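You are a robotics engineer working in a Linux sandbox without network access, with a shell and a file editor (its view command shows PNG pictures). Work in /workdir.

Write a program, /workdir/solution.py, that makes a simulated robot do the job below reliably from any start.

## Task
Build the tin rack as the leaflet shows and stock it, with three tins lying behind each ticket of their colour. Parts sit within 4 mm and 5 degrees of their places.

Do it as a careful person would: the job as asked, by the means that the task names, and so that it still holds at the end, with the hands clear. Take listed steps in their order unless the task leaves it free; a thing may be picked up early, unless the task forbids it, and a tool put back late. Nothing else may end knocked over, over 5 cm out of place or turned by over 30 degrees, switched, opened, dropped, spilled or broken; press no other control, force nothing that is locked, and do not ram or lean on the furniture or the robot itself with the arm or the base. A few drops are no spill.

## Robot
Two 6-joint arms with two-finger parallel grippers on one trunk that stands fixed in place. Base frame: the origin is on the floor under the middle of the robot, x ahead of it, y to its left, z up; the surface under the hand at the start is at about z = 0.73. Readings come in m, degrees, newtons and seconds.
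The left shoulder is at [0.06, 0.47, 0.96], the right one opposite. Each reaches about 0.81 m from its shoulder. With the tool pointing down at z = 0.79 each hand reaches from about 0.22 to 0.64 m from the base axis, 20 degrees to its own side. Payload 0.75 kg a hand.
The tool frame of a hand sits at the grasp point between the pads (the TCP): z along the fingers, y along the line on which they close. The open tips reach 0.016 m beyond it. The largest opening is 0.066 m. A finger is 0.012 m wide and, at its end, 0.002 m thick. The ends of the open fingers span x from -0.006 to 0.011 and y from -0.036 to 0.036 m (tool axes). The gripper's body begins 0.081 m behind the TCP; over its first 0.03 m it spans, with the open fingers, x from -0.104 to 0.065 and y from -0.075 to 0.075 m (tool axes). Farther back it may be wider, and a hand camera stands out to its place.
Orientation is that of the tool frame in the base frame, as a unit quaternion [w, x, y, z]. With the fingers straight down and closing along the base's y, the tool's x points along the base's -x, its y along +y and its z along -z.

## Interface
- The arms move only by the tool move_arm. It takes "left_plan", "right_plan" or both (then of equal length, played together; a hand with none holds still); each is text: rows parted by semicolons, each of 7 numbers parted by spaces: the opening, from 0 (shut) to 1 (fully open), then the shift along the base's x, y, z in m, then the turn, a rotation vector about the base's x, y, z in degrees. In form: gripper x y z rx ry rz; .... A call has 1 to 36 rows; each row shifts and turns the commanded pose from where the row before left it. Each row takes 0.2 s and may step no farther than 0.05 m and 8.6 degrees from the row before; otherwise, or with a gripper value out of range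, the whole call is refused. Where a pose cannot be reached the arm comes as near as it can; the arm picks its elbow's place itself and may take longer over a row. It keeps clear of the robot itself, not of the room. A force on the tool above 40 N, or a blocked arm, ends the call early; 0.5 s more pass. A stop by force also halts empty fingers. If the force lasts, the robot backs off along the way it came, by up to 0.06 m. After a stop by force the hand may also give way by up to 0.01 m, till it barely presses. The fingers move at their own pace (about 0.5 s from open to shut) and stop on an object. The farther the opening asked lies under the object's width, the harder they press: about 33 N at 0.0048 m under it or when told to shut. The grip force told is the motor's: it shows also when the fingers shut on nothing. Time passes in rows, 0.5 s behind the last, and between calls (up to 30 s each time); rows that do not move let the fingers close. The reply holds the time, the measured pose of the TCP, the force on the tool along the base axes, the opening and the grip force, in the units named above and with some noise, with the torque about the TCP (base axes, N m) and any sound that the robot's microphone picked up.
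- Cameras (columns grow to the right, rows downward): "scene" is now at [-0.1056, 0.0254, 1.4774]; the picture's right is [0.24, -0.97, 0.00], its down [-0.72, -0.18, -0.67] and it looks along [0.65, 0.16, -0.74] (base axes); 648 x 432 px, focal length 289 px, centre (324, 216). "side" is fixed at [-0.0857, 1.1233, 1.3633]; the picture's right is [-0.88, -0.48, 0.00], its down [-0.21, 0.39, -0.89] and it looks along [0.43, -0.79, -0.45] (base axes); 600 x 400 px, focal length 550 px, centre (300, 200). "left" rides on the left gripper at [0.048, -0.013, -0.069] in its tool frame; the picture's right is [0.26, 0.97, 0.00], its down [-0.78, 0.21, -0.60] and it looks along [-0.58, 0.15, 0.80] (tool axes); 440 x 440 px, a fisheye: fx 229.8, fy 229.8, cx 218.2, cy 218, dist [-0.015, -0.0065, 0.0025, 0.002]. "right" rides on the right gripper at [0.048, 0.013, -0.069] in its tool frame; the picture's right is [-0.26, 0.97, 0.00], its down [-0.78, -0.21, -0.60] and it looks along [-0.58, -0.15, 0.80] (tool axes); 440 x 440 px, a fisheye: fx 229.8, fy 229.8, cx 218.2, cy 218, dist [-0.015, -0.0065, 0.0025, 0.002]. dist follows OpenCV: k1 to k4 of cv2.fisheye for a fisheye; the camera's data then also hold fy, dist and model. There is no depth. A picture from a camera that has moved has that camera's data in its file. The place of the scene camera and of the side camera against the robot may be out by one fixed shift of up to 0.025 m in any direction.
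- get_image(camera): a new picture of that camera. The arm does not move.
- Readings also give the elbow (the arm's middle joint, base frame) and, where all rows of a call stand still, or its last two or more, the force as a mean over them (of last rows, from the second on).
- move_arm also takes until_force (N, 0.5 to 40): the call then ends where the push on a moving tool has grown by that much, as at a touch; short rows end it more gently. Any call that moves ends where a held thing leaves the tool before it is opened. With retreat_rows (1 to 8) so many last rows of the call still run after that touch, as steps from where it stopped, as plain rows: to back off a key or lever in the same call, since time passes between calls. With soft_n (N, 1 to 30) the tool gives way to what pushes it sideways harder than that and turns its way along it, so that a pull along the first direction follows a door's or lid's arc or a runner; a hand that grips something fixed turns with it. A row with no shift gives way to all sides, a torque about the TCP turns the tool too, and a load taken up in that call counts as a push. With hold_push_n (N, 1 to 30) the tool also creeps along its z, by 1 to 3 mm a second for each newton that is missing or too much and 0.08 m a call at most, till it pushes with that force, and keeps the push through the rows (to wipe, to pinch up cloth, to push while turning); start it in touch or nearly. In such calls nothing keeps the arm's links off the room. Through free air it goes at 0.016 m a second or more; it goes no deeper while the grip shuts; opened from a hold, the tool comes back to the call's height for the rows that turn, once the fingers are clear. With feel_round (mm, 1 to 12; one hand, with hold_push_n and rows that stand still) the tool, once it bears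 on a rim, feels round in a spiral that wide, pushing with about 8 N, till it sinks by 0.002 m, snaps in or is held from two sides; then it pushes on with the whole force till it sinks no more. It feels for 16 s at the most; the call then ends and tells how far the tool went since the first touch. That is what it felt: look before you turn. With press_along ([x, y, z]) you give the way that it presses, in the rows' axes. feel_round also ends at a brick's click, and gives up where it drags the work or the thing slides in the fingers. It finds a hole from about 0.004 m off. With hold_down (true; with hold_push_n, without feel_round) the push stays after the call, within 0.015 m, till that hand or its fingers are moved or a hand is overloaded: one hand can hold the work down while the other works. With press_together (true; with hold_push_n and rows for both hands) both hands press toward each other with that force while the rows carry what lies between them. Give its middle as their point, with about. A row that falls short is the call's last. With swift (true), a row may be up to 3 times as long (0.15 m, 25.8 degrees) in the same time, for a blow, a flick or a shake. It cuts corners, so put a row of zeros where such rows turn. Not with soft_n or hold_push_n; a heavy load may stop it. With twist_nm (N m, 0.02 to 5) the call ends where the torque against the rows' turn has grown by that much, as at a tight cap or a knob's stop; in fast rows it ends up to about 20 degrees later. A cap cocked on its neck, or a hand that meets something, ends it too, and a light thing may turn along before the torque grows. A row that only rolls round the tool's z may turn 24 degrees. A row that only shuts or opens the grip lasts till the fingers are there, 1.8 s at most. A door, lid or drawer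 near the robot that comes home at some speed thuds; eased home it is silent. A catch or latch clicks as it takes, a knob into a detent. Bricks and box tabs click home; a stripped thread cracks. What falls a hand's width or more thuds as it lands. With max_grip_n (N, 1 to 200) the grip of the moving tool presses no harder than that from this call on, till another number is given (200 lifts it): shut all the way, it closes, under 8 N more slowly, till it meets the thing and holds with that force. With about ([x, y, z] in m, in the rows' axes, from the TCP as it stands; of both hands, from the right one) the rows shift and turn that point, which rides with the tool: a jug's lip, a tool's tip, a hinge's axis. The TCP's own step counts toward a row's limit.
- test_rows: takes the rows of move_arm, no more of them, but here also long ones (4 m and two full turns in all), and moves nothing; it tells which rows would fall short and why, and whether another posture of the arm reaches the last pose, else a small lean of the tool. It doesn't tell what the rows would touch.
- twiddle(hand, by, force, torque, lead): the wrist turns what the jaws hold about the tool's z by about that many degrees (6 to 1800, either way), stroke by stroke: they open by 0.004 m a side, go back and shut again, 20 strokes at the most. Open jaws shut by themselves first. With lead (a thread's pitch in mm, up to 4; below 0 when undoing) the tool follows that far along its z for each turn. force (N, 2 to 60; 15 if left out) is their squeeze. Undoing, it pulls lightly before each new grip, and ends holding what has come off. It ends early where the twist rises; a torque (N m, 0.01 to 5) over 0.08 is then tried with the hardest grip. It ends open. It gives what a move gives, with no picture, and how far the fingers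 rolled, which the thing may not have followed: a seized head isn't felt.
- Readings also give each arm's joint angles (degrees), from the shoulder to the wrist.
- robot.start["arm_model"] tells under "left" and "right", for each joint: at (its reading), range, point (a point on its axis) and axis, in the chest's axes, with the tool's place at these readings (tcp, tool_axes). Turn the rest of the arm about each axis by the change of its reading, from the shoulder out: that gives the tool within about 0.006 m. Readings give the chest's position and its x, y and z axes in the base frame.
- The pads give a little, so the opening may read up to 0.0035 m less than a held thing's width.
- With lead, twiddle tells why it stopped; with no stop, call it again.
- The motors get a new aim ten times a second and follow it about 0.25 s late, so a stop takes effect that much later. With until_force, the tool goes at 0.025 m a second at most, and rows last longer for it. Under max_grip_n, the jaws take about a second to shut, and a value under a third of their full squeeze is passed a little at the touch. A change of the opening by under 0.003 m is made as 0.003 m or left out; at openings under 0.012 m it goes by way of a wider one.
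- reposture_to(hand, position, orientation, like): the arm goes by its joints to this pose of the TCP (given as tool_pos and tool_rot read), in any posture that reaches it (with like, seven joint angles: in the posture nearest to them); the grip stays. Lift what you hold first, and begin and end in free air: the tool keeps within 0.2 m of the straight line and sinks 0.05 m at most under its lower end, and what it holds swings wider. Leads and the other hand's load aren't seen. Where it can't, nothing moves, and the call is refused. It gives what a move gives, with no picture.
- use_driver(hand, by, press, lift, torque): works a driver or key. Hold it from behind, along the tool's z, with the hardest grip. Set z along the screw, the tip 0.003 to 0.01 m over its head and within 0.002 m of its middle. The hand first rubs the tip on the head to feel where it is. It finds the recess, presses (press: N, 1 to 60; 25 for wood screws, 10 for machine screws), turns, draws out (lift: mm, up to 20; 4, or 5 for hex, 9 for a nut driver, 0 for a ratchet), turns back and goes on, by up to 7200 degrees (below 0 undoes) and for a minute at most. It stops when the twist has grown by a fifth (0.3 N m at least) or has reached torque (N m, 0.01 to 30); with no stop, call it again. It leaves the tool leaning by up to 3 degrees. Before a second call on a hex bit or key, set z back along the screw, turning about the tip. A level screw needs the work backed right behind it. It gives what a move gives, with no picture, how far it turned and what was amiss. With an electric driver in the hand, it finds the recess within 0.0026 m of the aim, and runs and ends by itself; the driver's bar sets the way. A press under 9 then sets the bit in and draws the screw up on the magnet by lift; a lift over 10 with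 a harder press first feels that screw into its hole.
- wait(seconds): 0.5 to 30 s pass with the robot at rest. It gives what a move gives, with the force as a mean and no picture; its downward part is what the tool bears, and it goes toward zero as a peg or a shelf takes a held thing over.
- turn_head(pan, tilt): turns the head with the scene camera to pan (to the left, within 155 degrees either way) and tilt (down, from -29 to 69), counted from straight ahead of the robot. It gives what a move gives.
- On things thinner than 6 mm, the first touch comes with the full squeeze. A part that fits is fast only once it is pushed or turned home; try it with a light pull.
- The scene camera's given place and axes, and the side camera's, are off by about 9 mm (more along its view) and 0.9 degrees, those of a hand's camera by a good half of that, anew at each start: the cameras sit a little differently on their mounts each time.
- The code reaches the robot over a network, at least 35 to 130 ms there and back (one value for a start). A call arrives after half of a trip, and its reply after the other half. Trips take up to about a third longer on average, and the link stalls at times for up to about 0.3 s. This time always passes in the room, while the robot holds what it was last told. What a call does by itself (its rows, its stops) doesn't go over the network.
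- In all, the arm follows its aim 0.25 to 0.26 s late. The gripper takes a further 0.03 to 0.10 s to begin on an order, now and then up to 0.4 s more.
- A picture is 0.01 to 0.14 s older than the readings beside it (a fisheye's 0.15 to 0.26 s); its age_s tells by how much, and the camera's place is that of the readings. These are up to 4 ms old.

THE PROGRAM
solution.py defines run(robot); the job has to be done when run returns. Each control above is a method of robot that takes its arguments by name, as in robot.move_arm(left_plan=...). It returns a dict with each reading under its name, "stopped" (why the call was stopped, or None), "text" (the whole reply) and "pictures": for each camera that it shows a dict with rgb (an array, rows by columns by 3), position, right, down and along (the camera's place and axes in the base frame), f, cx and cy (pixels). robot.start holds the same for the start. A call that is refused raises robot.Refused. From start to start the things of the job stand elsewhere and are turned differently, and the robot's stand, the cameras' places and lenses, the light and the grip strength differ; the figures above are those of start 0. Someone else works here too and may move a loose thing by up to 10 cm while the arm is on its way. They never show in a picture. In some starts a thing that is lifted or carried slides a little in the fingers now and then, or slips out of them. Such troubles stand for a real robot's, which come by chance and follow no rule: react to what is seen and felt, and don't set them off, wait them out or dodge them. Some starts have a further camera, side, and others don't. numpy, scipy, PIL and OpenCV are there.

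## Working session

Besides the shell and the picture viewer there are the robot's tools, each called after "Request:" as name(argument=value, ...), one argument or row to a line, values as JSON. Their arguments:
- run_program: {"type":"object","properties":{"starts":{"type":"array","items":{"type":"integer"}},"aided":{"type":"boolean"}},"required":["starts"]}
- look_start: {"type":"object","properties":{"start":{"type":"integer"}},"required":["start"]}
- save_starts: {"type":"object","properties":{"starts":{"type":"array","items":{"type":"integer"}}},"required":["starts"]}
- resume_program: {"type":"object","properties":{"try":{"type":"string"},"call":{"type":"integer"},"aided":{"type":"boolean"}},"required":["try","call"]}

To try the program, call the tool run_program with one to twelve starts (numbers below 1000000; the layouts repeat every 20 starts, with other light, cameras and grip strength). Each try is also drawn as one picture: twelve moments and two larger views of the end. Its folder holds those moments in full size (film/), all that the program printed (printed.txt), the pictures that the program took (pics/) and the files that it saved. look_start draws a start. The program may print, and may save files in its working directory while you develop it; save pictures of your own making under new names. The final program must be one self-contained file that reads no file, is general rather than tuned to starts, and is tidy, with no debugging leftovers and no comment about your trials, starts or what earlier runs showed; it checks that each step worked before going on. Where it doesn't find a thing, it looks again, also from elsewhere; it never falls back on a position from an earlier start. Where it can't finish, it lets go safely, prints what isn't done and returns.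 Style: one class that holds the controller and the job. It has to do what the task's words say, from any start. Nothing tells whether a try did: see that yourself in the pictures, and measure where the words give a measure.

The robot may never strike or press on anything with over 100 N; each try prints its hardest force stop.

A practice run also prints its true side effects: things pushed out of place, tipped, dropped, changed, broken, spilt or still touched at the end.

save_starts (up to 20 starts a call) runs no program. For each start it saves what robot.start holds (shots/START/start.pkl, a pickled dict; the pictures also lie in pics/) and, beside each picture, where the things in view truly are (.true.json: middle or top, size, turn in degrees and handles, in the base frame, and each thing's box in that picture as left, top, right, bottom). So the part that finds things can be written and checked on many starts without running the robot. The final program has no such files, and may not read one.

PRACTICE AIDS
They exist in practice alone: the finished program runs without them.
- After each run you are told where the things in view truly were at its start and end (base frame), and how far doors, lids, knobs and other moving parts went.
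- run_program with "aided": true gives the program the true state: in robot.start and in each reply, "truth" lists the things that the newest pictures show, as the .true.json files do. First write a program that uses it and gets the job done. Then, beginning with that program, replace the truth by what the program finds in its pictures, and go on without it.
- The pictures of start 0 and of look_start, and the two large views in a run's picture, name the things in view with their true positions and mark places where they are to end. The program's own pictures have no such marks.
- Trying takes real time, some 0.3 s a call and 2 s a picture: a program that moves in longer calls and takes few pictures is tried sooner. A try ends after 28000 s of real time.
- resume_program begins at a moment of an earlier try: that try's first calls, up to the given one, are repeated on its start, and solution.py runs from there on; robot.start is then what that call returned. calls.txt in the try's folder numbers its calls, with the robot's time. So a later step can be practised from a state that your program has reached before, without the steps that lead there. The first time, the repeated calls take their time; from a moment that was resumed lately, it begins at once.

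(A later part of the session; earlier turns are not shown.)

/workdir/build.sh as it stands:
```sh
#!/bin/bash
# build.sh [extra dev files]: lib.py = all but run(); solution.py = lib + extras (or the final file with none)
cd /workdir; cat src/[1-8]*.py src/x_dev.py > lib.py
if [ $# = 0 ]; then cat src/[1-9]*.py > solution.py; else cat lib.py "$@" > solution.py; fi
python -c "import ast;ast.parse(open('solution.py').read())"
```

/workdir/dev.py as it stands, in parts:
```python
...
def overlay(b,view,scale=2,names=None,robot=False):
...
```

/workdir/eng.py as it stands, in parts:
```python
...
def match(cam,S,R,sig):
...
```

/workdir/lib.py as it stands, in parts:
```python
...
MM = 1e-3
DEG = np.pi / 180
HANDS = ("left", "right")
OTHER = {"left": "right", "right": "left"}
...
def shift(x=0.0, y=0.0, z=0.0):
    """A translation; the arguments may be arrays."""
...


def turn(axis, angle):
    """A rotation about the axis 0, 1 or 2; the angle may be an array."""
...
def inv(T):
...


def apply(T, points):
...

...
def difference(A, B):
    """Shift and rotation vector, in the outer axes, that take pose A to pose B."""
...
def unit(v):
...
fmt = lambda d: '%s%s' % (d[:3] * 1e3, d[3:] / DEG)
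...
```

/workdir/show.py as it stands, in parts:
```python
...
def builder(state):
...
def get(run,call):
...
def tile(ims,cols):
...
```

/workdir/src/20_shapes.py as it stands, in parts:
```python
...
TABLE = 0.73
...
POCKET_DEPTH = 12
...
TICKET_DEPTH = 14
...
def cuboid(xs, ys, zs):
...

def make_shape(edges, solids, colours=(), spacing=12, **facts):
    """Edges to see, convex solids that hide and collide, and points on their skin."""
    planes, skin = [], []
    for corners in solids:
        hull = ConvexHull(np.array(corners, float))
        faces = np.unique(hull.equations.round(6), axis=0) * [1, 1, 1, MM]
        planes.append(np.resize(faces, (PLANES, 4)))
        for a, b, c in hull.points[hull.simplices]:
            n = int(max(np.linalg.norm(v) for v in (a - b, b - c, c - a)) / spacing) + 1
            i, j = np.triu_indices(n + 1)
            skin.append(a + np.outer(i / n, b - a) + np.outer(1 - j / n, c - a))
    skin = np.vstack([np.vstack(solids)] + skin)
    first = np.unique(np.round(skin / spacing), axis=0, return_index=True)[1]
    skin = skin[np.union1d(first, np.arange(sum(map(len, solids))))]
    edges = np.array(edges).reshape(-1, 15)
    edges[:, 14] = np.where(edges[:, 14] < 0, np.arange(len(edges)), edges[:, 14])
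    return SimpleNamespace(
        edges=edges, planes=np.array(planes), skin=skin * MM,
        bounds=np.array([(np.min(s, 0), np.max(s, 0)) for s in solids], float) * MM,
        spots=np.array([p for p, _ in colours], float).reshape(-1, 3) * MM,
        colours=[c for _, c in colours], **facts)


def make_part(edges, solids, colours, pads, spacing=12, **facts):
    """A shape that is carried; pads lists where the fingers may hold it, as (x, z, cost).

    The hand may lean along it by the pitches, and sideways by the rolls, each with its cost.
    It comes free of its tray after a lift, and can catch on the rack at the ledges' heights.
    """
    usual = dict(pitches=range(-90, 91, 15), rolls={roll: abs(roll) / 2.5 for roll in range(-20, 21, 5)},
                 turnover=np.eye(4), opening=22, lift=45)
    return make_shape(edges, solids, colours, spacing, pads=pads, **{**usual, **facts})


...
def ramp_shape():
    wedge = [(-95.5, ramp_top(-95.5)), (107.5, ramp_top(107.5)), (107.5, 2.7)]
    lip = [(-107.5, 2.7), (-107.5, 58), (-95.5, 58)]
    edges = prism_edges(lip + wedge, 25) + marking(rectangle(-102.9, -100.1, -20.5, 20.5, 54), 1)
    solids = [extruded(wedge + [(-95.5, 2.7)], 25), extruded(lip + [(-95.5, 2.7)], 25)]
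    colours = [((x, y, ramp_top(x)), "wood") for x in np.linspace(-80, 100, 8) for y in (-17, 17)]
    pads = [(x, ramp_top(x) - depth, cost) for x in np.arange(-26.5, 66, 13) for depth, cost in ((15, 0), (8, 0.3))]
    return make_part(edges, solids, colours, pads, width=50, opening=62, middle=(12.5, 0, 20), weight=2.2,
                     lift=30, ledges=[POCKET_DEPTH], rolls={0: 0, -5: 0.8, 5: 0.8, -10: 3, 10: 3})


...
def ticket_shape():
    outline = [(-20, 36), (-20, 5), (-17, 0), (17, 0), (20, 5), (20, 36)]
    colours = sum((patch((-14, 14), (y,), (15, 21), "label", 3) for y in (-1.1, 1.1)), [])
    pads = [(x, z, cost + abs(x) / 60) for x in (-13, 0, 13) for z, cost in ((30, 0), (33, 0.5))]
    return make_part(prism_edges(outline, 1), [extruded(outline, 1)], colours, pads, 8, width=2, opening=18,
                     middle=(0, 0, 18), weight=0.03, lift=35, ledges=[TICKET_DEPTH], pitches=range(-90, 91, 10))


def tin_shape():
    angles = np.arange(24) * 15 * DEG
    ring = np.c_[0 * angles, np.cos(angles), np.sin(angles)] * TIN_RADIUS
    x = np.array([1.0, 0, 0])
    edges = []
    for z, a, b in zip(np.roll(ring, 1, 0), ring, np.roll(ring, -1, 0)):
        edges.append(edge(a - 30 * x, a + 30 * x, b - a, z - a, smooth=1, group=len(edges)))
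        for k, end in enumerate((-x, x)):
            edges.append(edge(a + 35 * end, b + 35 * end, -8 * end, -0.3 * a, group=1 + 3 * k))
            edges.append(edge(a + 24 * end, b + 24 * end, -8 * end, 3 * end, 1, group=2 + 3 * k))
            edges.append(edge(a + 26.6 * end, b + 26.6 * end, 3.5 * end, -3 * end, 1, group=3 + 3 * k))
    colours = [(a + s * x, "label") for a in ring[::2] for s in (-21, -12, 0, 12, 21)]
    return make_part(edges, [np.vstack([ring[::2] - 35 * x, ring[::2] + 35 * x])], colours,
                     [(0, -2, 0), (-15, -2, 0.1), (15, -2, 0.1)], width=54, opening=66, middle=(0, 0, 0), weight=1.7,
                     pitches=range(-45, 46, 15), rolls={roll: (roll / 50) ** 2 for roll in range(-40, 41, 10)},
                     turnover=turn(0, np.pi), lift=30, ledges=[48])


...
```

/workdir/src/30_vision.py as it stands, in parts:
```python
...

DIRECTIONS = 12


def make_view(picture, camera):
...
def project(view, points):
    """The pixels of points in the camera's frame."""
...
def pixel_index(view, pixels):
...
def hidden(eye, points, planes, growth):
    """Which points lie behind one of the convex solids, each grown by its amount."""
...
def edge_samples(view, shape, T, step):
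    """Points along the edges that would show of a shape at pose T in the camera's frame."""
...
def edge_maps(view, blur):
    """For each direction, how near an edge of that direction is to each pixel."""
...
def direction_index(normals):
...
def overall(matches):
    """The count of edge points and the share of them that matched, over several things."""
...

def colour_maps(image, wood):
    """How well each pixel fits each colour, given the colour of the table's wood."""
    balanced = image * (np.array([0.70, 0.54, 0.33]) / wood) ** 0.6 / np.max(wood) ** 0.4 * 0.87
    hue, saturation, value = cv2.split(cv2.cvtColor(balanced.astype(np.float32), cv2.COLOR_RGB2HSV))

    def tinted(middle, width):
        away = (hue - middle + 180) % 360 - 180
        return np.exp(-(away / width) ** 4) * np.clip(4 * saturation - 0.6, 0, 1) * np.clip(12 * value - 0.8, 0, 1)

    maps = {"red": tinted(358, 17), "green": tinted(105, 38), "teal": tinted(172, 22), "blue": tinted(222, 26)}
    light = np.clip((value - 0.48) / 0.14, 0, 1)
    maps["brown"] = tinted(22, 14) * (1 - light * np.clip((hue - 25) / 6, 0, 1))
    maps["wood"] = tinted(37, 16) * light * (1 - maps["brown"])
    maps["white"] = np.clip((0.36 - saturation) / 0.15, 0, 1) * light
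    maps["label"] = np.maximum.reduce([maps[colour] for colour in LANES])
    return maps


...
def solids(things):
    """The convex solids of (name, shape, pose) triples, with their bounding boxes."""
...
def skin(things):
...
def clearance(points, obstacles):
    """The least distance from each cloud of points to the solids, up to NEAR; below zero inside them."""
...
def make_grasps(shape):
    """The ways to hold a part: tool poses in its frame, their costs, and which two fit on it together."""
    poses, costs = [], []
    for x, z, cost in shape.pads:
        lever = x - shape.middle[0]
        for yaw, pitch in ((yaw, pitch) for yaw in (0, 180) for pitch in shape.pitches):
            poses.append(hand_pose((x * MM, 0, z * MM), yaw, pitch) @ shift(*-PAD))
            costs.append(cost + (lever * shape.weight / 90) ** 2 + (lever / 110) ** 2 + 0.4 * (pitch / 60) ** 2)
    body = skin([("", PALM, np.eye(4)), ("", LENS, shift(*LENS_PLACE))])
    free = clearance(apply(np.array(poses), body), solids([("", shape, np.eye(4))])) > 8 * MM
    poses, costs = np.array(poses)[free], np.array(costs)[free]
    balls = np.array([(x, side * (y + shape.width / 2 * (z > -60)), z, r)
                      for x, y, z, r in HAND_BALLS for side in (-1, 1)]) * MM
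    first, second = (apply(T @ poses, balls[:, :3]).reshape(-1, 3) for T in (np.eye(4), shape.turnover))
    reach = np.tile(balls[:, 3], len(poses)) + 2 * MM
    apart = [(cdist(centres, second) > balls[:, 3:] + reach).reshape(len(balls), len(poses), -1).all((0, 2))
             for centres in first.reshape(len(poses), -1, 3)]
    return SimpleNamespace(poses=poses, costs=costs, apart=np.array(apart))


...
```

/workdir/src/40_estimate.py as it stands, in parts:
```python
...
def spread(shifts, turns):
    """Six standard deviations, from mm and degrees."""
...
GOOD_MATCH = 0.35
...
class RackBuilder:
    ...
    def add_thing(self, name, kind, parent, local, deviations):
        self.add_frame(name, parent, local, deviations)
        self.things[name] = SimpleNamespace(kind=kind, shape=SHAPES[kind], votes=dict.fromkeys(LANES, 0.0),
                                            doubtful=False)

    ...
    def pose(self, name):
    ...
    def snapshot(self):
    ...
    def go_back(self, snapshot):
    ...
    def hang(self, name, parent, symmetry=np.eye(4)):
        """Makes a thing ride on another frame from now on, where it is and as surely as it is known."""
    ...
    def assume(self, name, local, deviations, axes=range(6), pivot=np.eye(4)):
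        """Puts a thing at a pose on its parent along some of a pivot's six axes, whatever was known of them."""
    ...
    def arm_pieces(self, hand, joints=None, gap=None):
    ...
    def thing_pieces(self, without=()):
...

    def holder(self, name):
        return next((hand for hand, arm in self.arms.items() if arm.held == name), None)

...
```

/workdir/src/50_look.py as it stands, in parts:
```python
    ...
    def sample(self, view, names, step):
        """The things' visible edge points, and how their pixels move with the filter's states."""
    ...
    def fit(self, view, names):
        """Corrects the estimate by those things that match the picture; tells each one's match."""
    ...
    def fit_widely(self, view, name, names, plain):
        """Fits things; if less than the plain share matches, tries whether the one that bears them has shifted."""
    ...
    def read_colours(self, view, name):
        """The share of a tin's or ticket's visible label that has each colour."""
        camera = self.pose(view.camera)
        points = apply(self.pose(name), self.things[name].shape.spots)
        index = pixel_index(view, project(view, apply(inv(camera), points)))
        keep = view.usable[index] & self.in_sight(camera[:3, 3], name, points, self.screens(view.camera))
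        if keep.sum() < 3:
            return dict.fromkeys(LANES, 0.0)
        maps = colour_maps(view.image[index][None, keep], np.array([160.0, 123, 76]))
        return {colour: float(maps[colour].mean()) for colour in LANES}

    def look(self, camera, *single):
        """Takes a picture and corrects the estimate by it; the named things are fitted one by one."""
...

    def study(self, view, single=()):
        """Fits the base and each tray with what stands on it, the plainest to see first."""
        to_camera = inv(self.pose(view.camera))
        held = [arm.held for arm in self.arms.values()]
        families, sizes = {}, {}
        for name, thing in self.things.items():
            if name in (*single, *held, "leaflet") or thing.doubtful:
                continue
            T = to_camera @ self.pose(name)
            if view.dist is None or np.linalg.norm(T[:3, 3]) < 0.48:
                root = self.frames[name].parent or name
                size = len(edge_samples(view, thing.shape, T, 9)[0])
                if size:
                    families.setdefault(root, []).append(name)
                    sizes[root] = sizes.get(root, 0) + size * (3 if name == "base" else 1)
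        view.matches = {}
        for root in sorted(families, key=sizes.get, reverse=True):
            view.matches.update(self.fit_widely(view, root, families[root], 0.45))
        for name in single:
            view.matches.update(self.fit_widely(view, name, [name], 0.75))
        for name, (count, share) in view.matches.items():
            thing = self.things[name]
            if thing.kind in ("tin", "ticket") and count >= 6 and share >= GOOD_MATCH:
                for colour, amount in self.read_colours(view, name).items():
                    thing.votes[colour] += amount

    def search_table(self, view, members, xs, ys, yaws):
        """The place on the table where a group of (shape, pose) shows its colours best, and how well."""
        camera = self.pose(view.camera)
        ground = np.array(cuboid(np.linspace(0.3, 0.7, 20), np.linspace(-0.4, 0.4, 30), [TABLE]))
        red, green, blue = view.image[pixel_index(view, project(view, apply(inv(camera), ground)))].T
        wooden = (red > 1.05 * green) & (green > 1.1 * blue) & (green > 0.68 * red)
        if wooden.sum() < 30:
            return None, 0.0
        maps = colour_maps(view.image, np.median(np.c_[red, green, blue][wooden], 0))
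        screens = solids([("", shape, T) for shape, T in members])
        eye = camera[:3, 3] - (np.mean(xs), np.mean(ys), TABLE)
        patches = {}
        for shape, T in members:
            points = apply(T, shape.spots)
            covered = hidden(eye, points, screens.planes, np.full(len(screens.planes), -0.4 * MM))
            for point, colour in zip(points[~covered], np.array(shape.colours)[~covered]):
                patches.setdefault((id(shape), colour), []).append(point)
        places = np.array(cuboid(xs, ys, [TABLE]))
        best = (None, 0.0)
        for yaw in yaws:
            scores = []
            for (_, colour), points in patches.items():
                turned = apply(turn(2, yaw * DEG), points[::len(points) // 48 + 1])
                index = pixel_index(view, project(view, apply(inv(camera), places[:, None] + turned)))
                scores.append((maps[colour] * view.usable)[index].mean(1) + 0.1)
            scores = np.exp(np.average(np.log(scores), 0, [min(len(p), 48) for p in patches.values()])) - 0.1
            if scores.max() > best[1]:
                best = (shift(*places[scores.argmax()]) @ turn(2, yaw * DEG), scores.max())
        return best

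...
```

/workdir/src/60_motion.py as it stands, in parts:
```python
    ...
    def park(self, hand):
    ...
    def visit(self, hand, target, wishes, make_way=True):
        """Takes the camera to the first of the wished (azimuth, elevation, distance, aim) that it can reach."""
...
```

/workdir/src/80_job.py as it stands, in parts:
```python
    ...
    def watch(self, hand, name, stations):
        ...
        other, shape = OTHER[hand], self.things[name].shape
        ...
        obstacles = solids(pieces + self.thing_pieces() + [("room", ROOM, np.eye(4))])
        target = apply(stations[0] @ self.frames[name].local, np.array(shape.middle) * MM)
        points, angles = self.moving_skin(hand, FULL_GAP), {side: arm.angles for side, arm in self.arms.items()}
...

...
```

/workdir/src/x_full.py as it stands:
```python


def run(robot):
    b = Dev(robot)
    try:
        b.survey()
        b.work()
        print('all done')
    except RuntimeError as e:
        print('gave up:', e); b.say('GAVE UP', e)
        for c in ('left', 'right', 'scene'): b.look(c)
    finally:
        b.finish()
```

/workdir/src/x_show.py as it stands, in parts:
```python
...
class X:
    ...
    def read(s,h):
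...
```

```bash
cd /workdir && python - <<'E'
p='src/20_shapes.py';s=open(p).read()
s=s.replace('''def make_shape(edges, solids, colours=(), spacing=12, **facts):
    """Edges to see, convex solids that hide and collide, and points on their skin."""
''','''def make_shape(edges, solids, colours=(), spacing=12, middle=(0, 0, 0), tilts=(0,), yaws=range(-39, 40, 3), **facts):
    """Edges to see, convex solids that hide and collide, points on their skin, and the ways to lie on the table."""
''')
s=s.replace('''    return SimpleNamespace(
        edges=edges, planes=np.array(planes), skin=skin * MM,
''','''    rests = turn(0, np.array(tilts) * DEG) @ shift(*np.array(middle) * -MM)
    rests[:, 2, 3] -= apply(rests, skin * MM)[..., 2].min(1)
    return SimpleNamespace(
        edges=edges, planes=np.array(planes), skin=skin * MM, middle=np.array(middle) * MM, rests=rests, yaws=yaws,
''')
s=s.replace("turnover=np.eye(4), opening=22, lift=45)","turnover=np.eye(4), opening=22, lift=45, tilts=(0, 30, -30, 60, -60, 90, -90), yaws=range(0, 360, 4))")
s=s.replace("lift=30, ledges=[POCKET_DEPTH], rolls=","lift=30, ledges=[POCKET_DEPTH], tilts=(0, 90, -90), rolls=")
s=s.replace("ledges=[TICKET_DEPTH], pitches=range(-90, 91, 10))","ledges=[TICKET_DEPTH], pitches=range(-90, 91, 10),\n                     yaws=range(0, 180, 12))")
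s=s.replace("turnover=turn(0, np.pi), lift=30, ledges=[48])","turnover=turn(0, np.pi), lift=30, ledges=[48], tilts=(0,), yaws=range(-180, 0, 9))")
open(p,'w').write(s)
p='src/30_vision.py';s=open(p).read()
s=s.replace("lever = x - shape.middle[0]","lever = x - shape.middle[0] / MM")
open(p,'w').write(s)
for p in ('src/60_motion.py','src/80_job.py'):
    s=open(p).read();s=s.replace("np.array(shape.middle) * MM","shape.middle");open(p,'w').write(s)

p='src/40_estimate.py';s=open(p).read()
s=s.replace('''                                            doubtful=False)''','''                                            doubtful=False, misses=0, searches=0)''')
s=s.replace('''    def holder(self, name):''','''    def family(self, name):
        """A thing and all that is known to stand on it."""
        return [name] + [other for other, thing in self.things.items()
                         if self.frames[other].parent == name and not thing.doubtful]

    def middle(self, name):
        return apply(self.pose(name), self.things[name].shape.middle)

    def holder(self, name):''')
open(p,'w').write(s)

p='src/50_look.py';s=open(p).read()
a=s.index('    def study(self');b=s.index('    def search_table')
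s=s[:a]+'''    def study(self, view, single=()):
        """Fits the base and each tray with what stands on it, the plainest to see first; notes what is amiss."""
        to_camera = inv(self.pose(view.camera))
        families, sizes = {}, {}
        for name, thing in self.things.items():
            root, T = self.frames[name].parent or name, to_camera @ self.pose(name)
            if name in (*single, "leaflet") or root in HANDS or thing.doubtful or self.things[root].doubtful:
                continue
            if view.dist is None or np.linalg.norm(T[:3, 3]) < 0.48:
                size = len(edge_samples(view, thing.shape, T, 9)[0])
                if size:
                    families.setdefault(root, []).append(name)
                    sizes[root] = sizes.get(root, 0) + size * (3 if name == "base" else 1)
        view.matches = {}
        for root in sorted(families, key=sizes.get, reverse=True):
            matches = self.fit_widely(view, root, families[root], 0.45)
            view.matches.update(matches)
            self.note_misses(root, matches)
        for name in single:
            view.matches.update(self.fit_widely(view, name, [name], 0.75))
        for name, (count, share) in view.matches.items():
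            thing = self.things[name]
            if thing.kind in ("tin", "ticket") and count >= 6 and share >= GOOD_MATCH:
                for colour, amount in self.read_colours(view, name).items():
                    thing.votes[colour] += amount

    def note_misses(self, root, matches):
        """Doubts a whole family, or one of its loose members, that fails to show in two pictures running."""
        loose = {name: match for name, match in matches.items() if name not in (root, *self.seated)}
        total, share = overall(matches)
        for name, (count, share) in {**(loose if share > GOOD_MATCH else {}), root: (total / 3, share)}.items():
            thing = self.things[name]
            if count >= 25:
                thing.misses = thing.misses + 1 if share < 0.25 else 0
                thing.doubtful = thing.misses >= 2

'''+s[b:]
open(p,'w').write(s)
E
cat > src/65_find.py <<'E'

    # ------------------------------------------------------------ finding a thing again

    def unexplained(self, view, name):
        """The picture's edge maps without the edges of the other things and of the arms."""
        to_camera, known = inv(self.pose(view.camera)), np.zeros(view.usable.shape, np.uint8)
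        others = [other for other in self.things if other not in self.family(name) and not self.things[other].doubtful]
        known[pixel_index(view, self.sample(view, others, 1.5).pixels)] = 1
        for piece in self.arm_pieces("left") + self.arm_pieces("right"):
            points = apply(to_camera, skin([piece]))
            points = points[unit(points)[:, 2] > 0.2]
            if len(points) > 2 and piece[0] != view.camera.replace("camera", "lens"):
                cv2.fillConvexPoly(known, cv2.convexHull(project(view, points).astype(np.int32)), 1)
        free = cv2.dilate(known, np.ones((5, 5), np.uint8)) == 0
        return edge_maps(SimpleNamespace(image=view.image, usable=view.usable & free, maps={}), 3)

    def resting_places(self, name, around):
        """The poses in which a thing may lie near a point, tile by tile, each with the shifts that cover its tile."""
        shape, ground = self.things[name].shape, solids(self.thing_pieces(self.family(name)))
        steps, levels = np.arange(-48, 49, 6) * MM, np.arange(1, 100, 2) * MM
        for x, y in product((-0.1, 0, 0.1), repeat=2):
            places = np.array(cuboid(around[0] + x + steps, around[1] + y + steps, [TABLE]))
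            inside = clearance(places[:, None, None] + np.outer(levels, (0, 0, 1))[:, None], ground) < 0
            places[:, 2] += (inside * levels).max(1)
            centre = np.median(places, 0)
            for rest, yaw in product(shape.rests, shape.yaws):
                yield shift(*centre) @ turn(2, yaw * DEG) @ rest, places - centre

    def sightings(self, view, name, places):
        """Those of the places at which a thing would best account for the picture's unexplained edges."""
        maps, to_camera = self.unexplained(view, name), inv(self.pose(view.camera))
        members = [("", self.things[part].shape, inv(self.pose(name)) @ self.pose(part)) for part in self.family(name)]
        body, found, best = solids(members).planes, [], []
        for T, shifts in places:
            samples = [edge_samples(view, shape, to_camera @ T @ local, 8) for _, shape, local in members]
            points = np.vstack([apply(member[2], edges[0]) for member, edges in zip(members, samples)])
            shown = ~hidden(inv(to_camera @ T)[:3, 3], points, body, np.full(len(body), -0.4 * MM))
            if shown.sum() >= 8:
                directions = direction_index(np.vstack([edges[1] for edges in samples])[shown])
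                pixels = project(view, apply(to_camera, apply(T, points[shown]) + shifts[:, None]))
                scores = (maps[(directions, *pixel_index(view, pixels))] - 0.2).sum(1) / np.sqrt(shown.sum())
                found.append((scores.max(), shift(*shifts[scores.argmax()]) @ T))
        for _, T in sorted(found, key=lambda sighting: -sighting[0]):
            if len(best) < 16 and all(np.linalg.norm(difference(T, other) / spread(12, 12)) > 1 for other in best):
                best.append(T)
        return best

    def evidence(self, view, name):
        """Fits a thing with all that stands on it; tells by how many edge points that beats a chance match."""
        count, share = overall(self.fit(view, self.family(name)))
        return count * (share - 0.55)

    def best_fit(self, view, name, poses):
        """The evidence for the best fit that starts from one of the poses, and the estimate after it."""
        before, shape, fits = self.snapshot(), self.things[name].shape, []
        leeway = spread(4, (8, 4, 4)) if hasattr(shape, "pads") else spread((5, 5, 0.2), (0.03, 0.03, 2))
        for T in poses:
            self.assume(name, inv(self.pose(self.frames[name].parent)) @ T, leeway, pivot=shift(*shape.middle))
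            fits.append((self.evidence(view, name), self.snapshot()))
            self.go_back(before)
        return max(fits, key=lambda fit: fit[0])

    def look_down_at(self, point, turn_by, elevation):
        """A picture of a point on the table by the nearest free hand that gets there, or None."""
        free = [hand for hand in HANDS if not self.arms[hand].held]
        for hand in sorted(free, key=lambda hand: abs(self.arms[hand].shoulder[1] - point[1])):
            way = point - self.arms[hand].shoulder
            azimuth = np.arctan2(way[1], way[0]) / DEG + turn_by
            wishes = [(azimuth + swing, elevation + tilt, distance, 12) for tilt in (0, -12, 12, -25)
                      for distance in (0.26, 0.31, 0.22) for swing in (0, -20, 20)]
            if OTHER[hand] in free and np.linalg.norm((self.pose(OTHER[hand])[:3, 3] - point)[:2]) < 0.25:
                self.park(OTHER[hand])
            if self.visit(hand, point, wishes):
                return self.look(hand)
        return None

    def find_again(self, name, *guesses):
        """Searches from where a thing was outwards, until two views agree on its pose; tells whether they did."""
        thing, guesses = self.things[name], [self.pose(name), *guesses]
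        thing.searches += 1
        places = [apply(T, thing.shape.middle) * (1, 1, 0) + (0, 0, TABLE + 0.02) for T in guesses]
        grid = np.array(cuboid((0.36, 0.58), np.arange(-0.55, 0.56, 0.22), [TABLE + 0.02]))
        for around in places + sorted(grid, key=lambda point: np.linalg.norm(point - places[0])):
            sighted = False
            for turn_by, elevation in ((0, 65), (55, 50), (-55, 50), (0, 40), (25, 75)):
                view = self.look_down_at(around, turn_by, elevation)
                if view is None:
                    continue
                poses = guesses + self.sightings(view, name, self.resting_places(name, around))
                best, estimate = self.best_fit(view, name, poses)
                if sighted and self.evidence(view, name) > max(0.75 * best, 2):
                    thing.doubtful, thing.misses = False, 0
                    return True
                if best < 2 and (sighted or turn_by):
                    break
                if best >= 2:
                    self.go_back(estimate)
                    sighted, around = True, self.middle(name)
        return False
E
./build.sh src/x_full.py
cat > t_find.py <<'E'
"""t_find.py RUN:call:name ... : search for a thing in a recorded look as if it were lost"""
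from show import *
import time
ims=[]
for a in sys.argv[1:]:
    run,c,name=a.split(':');name=name.replace('_',' ');d,v=get(run,int(c));b=builder(d['after'])
    for t in b.things.values(): t.misses=t.searches=0
    old=b.pose(name);around=b.middle(name)+np.random.default_rng(1).uniform(-.06,.06,3);b.things[name].doubtful=True
    if b.holder(name): b.arms[b.holder(name)].held=None
    b.hang(name,None);b.frames[name].local=shift(z=-0.3)@old
    t=time.time();S=b.sightings(v,name,b.resting_places(name,around));t1=time.time()-t
    E=[b.best_fit(v,name,[T]) for T in S];k=int(np.argmax([e[0] for e in E]));b.go_back(E[k][1])
    print(a,'%.0fs %.0fs'%(t1,time.time()-t-t1),'best',k,np.array([e[0] for e in E]).round().astype(int),lib.fmt(difference(old,b.pose(name))),flush=True)
    ims.append(overlay(b,v,1.3,names=b.family(name)))
cv2.imwrite('v/s.png',tile(ims,3))
E
export OMP_NUM_THREADS=1 OPENBLAS_NUM_THREADS=1; grep look runs/010_start1/dev.txt | head -12 | cut -c1-40;  python t_find.py 010_start0:63:ramp_4 010_start1:13:ramp_3 010_start1:13:ticket_6 010_start1:13:divider_9 010_start1:23:tin_16 010_start1:23:header_21 010_start1:5:base 010_start1:13:parts_tray 010_start1:11:ticket_5| sed -E 's/ +/ /g'
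```

```text
[3 5] look scene 0.4s cam [-0.1 -0.2  2.
[5 15] look left 0.7s cam [ 3.6 -0.3  1.
[7 20] look left 0.3s cam [-2.2 -3.5  0.
[9 26] look left 0.4s cam [ 0.2  2.  -0.
[11 30] look left 0.3s cam [1.7 0.7 0.9]
[13 34] look left 0.2s cam [ 0.1  0.5 -0
[15 38] look right 0.5s cam [5.3 5.  1.3
[17 42] look right 0.2s cam [-0.1  1.1 -
[19 48] look right 0.4s cam [0.9 0.2 1. 
[21 52] look right 0.4s cam [-0.5  0.9 -
[23 56] look right 0.3s cam [ 0.4 -0.1 -
[25 59] look left 0.2s cam [1.  0.7 0.2]
010_start0:63:ramp_4 5s 1s best 1 [ 2 20 -13 -17 -12 6 -23 -6 20 -8 -42 -18 -15 14 0 7] [-52.02 -29.21 -1.68][ 1.93 1.75 -1.99]
010_start1:13:ramp_3 7s 1s best 4 [ 47 10 -2 6 50 9 -18 -13 9 2 -31 -11 50 -1 4 -25] [-2.36 -0.76 -1.59][-0.42 0.31 -0.14]
010_start1:13:ticket_6 1s 0s best 11 [-1 -2 -2 -2 3 4 -1 -1 -1 -2 1 5 0 -1 0 -2] [ 1.42 6.06 -1.23][ 0.02 -0. -0.23]
010_start1:13:divider_9 11s 1s best 4 [ 7 -6 -24 -18 10 0 -18 -21 -8 -18 -20 -20 -22 1 -13 -24] [-71.16 -76.93 1.09][ 55.13 39.85 -86.26]
010_start1:23:tin_16 0s 1s best 2 [ 23 -2 30 -30 -6 -27 0 -2 -25 -10 -1 -11 -17 -30 -14 -7] [-1.1 0.08 0.95][-0.22 -4.17 -0.45]
010_start1:23:header_21 13s 1s best 5 [-24 -56 -51 -43 -79 15 -44 -57 -28 -35 -22 -15 -16 -6 -86 -61] [-114.91 143.2 -10.09][ 7.92 6.04 -89.83]
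010_start1:5:base 2s 2s best 0 [ 176 36 175 94 90 87 78 -174 40 93 -61 -178 -194 -173 -181 -16] [-2.75 0.97 0.01][ 0. 0. -0.08]
010_start1:13:parts_tray 4s 3s best 13 [ 10 161 -77 8 -251 -242 9 -158 -75 -252 -74 161 158 162 -286 10] [ 0.31 3.86 -0.08][0. 0. 0.57]
010_start1:11:ticket_5 1s 1s best 1 [ 0 13 -4 2 0 4 -9 -1 0 -6 1 -3 -2 2 5 -2] [-40.71 183.97 -4.17][ 1.98 1.75 89.9 ]
```

View /workdir/v/s.png

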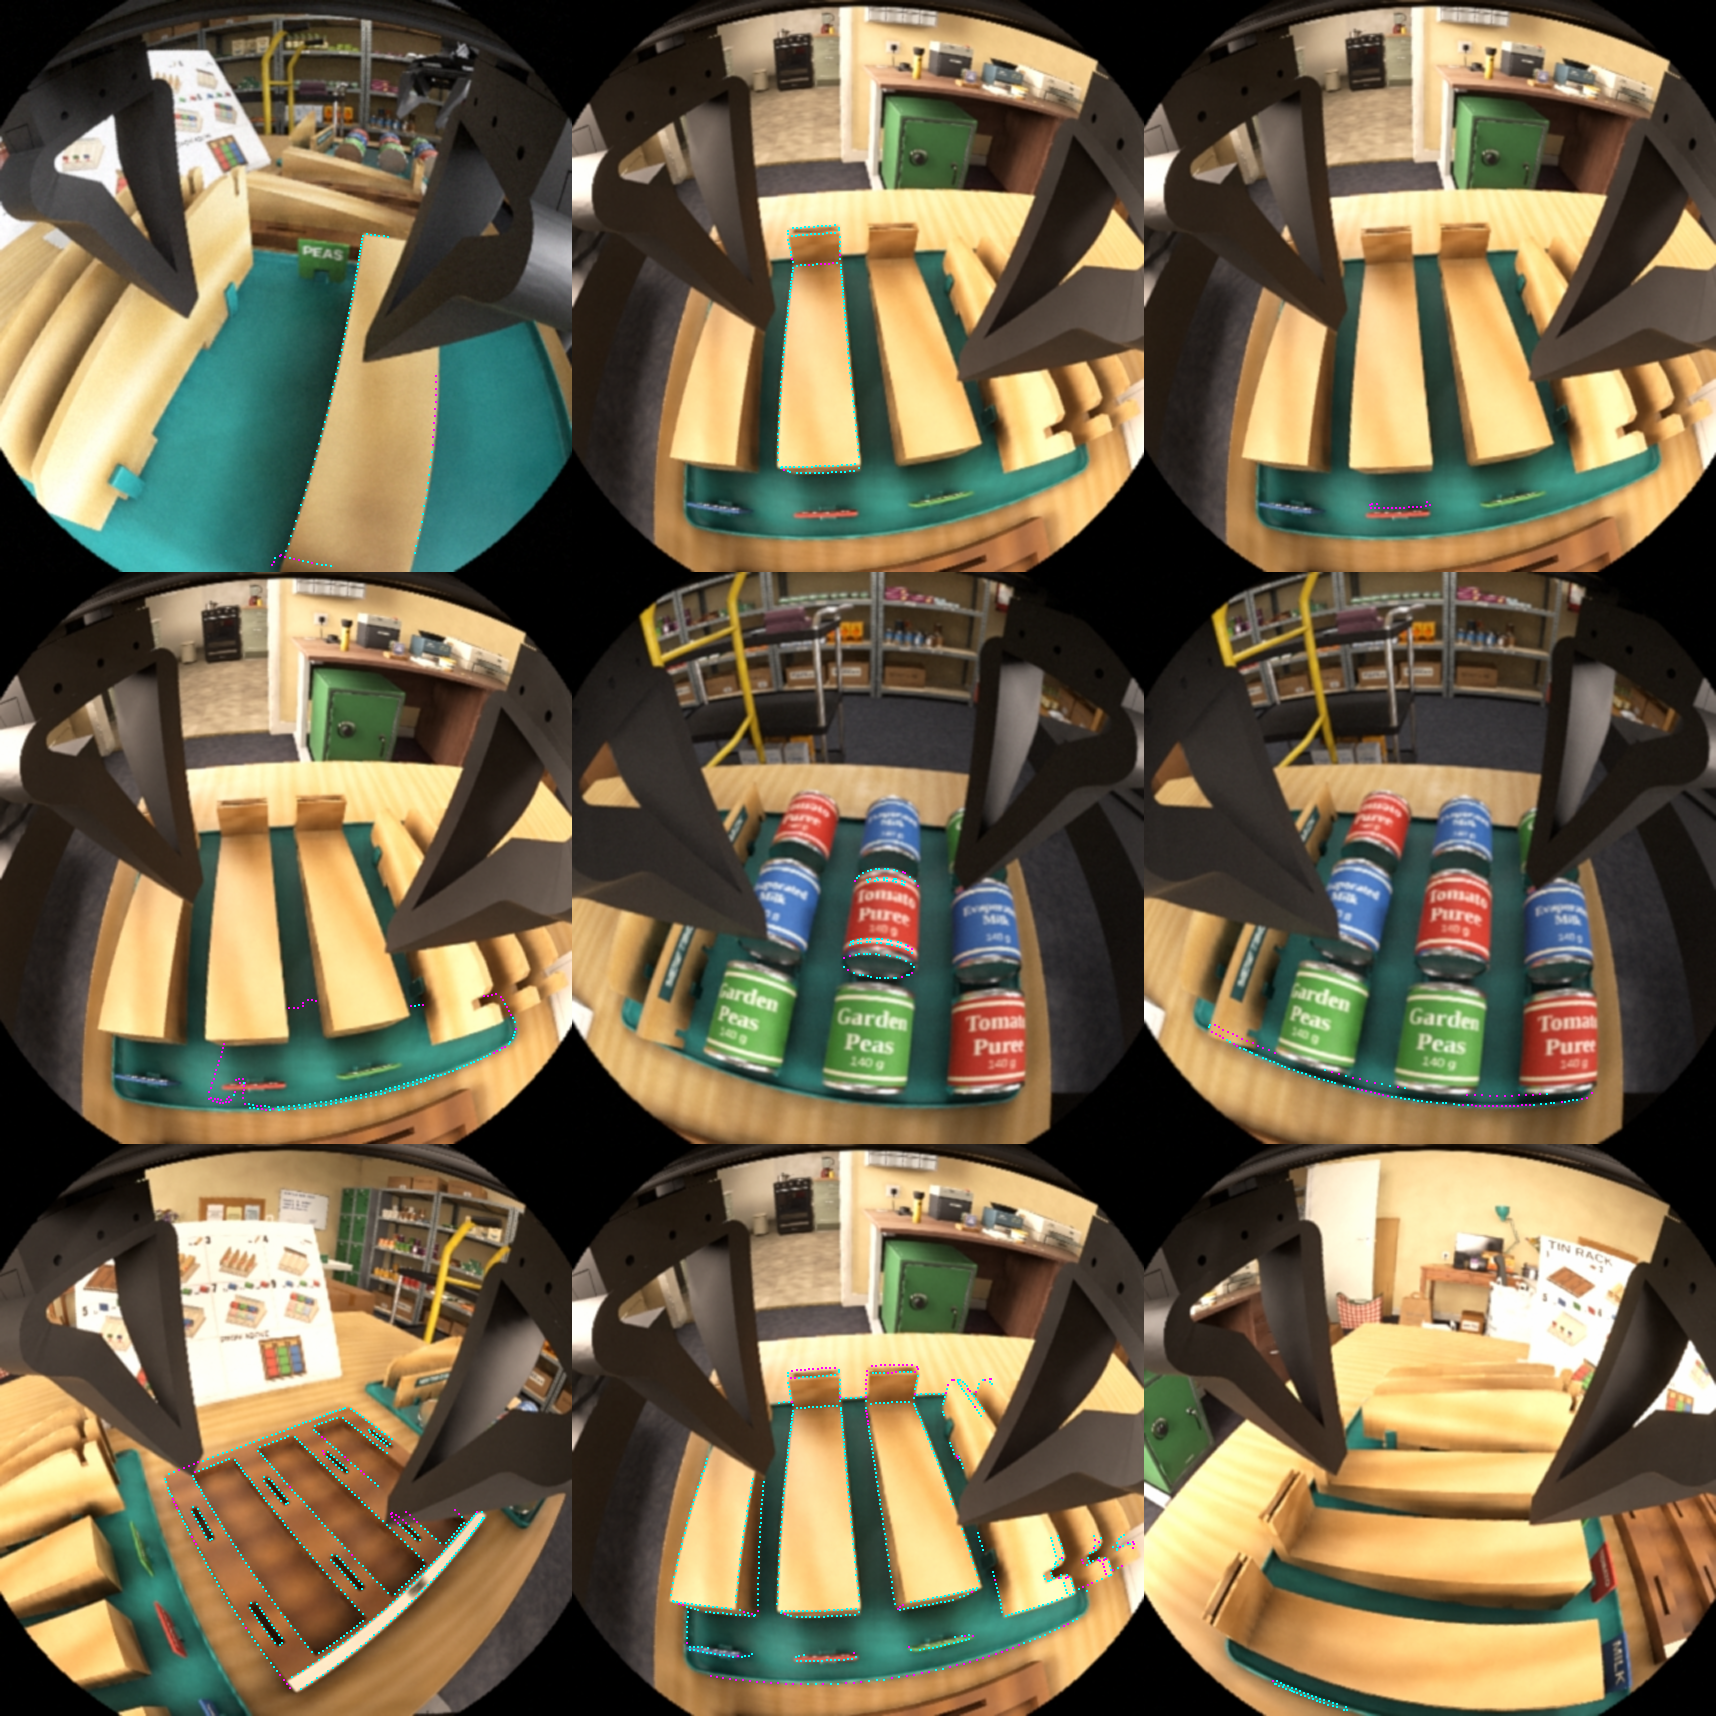

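```bash
cd /workdir && python - <<'E'
p='src/65_find.py';s=open(p).read()
s=s.replace('''    def resting_places(self''','''    def likeness(self, view, name):
        """How well each pixel has a part's colour; lettering on labels is closed over."""
        maps, kind = colour_maps(view.image, TABLE_WOOD), self.things[name].kind
        if kind in ("tin", "ticket"):
            return cv2.morphologyEx(maps[self.colour(name)], cv2.MORPH_CLOSE, np.ones((5, 5), np.uint8))
        return 1 - np.maximum(maps["teal"], maps["label"]) * (kind in self.grasps)

    def resting_places(self''')
s=s.replace('''        body, found, best = solids(members).planes, [], []
''','''        body, likeness, found, best = solids(members).planes, self.likeness(view, name), [], []
''')
s=s.replace('''                found.append((scores.max()''','''                scores *= filling(view, likeness, pixels)
                found.append((scores.max()''')
s=s.replace('''        return count * (share - 0.55)
''','''        pixels = self.sample(view, [name], 5).pixels
        return count * (share * filling(view, self.likeness(view, name), pixels) - 0.55) if len(pixels) else 0.0
''')
open(p,'w').write(s)
p='src/30_vision.py';s=open(p).read()
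s=s.replace("DIRECTIONS = 12\n","DIRECTIONS = 12\nTABLE_WOOD = np.array([160.0, 123, 76])\n")
s=s.replace('''def colour_maps(image, wood):''','''def filling(view, likeness, pixels):
    """How far the inside of an outline, given by its pixels, has the wanted colour."""
    inside = pixels + 0.35 * (pixels.mean(-2, keepdims=True) - pixels)
    return np.minimum(likeness[pixel_index(view, inside)].mean(-1) + 0.15, 1)


def colour_maps(image, wood):''')
open(p,'w').write(s)
p='src/50_look.py';s=open(p).read()
s=s.replace("np.array([160.0, 123, 76])","TABLE_WOOD")
open(p,'w').write(s)
E
./build.sh src/x_full.py; export OMP_NUM_THREADS=1 OPENBLAS_NUM_THREADS=1
grep -E "look (left|right)" runs/010_start1/dev.txt | grep -E "(ticket|divider|header)[0-9]+:[0-9]+/[0-9.]+ " | awk 'NR%4==0' | sed -E 's/cam \[[^]]*\]\[[^]]*\]//; s/ (divider|ticket|header|off|base) ?[0-9]*\[.*//' | cut -c1-90
(python t_find.py 010_start1:13:ticket_6 010_start1:13:divider_9 010_start1:11:divider_8 010_start1:11:ticket_5 010_start1:9:ticket_6 010_start1:9:ticket_7 > v/r1.txt &  python t_find.py 010_start1:23:header_21 010_start1:21:header_21 010_start1:21:tin_13 010_start1:21:tin_19 010_start1:21:tin_14 010_start0:63:ramp_4 > v/r2.txt; wait); cat v/r1.txt v/r2.txt | sed -E 's/ +/ /g'
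```

```text
[90 192] look left 0.2s  base:170/0.76 divider22:92/0.79
[100 206] look left 0.1s  divider8:92/0.85
[116 237] look right 0.2s  base:193/0.78 divider8:75/0.93
[127 258] look right 0.3s  base:136/0.74 divider9:96/0.88
[137 271] look left 0.1s  partstray:64/0.41 base:39/0.92 divider10:110/0.87
[150 301] look right 0.2s  base:135/0.88 divider10:91/0.74
[160 322] look right 0.2s  base:137/0.91 divider10:92/0.85
[172 351] look left 0.2s  base:44/0.48 header21:180/0.89
[183 366] look left 0.1s  base:79/0.75 ticket5:24/0.88 
[199 396] look right 0.2s  base:145/0.68 ticket5:18/0.78
[211 424] look right 0.3s  base:141/0.90 ticket7:21/0.81
[221 437] look left 0.2s  base:55/0.67 ticket6:21/0.95
[236 460] look right 0.2s  base:139/0.96 ticket6:15/0.87
010_start1:13:ticket_6 1s 2s best 12 [-15 -8 -10 -9 -11 -2 -8 -13 -11 -10 -2 -3 0 -11 -10 -6] [ 14.74 -32.38 -0.23][-88.5 -19. 18.64]Traceback (most recent call last):
  File "/workdir/t_find.py", line 11, in <module>
    t=time.time();S=b.sightings(v,name,b.resting_places(name,around));t1=time.time()-t
                    ~~~~~~~~~~~^^^^^^^^^^^^^^^^^^^^^^^^^^^^^^^^^^^^^^
  File "/workdir/lib.py", line 1394, in sightings
    body, likeness, found, best = solids(members).planes, self.likeness(view, name), [], []
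                                                          ~~~~~~~~~~~~~^^^^^^^^^^^^
  File "/workdir/lib.py", line 1376, in likeness
    return 1 - np.maximum(maps["teal"], maps["label"]) * (kind in self.grasps)
                                                                  ^^^^^^^^^^^
AttributeError: 'Dev' object has no attribute 'grasps'
Traceback (most recent call last):
  File "/workdir/t_find.py", line 11, in <module>
    t=time.time();S=b.sightings(v,name,b.resting_places(name,around));t1=time.time()-t
                    ~~~~~~~~~~~^^^^^^^^^^^^^^^^^^^^^^^^^^^^^^^^^^^^^^
  File "/workdir/lib.py", line 1394, in sightings
    body, likeness, found, best = solids(members).planes, self.likeness(view, name), [], []
                                                          ~~~~~~~~~~~~~^^^^^^^^^^^^
  File "/workdir/lib.py", line 1376, in likeness
    return 1 - np.maximum(maps["teal"], maps["label"]) * (kind in self.grasps)
                                                                  ^^^^^^^^^^^
AttributeError: 'Dev' object has no attribute 'grasps'
```

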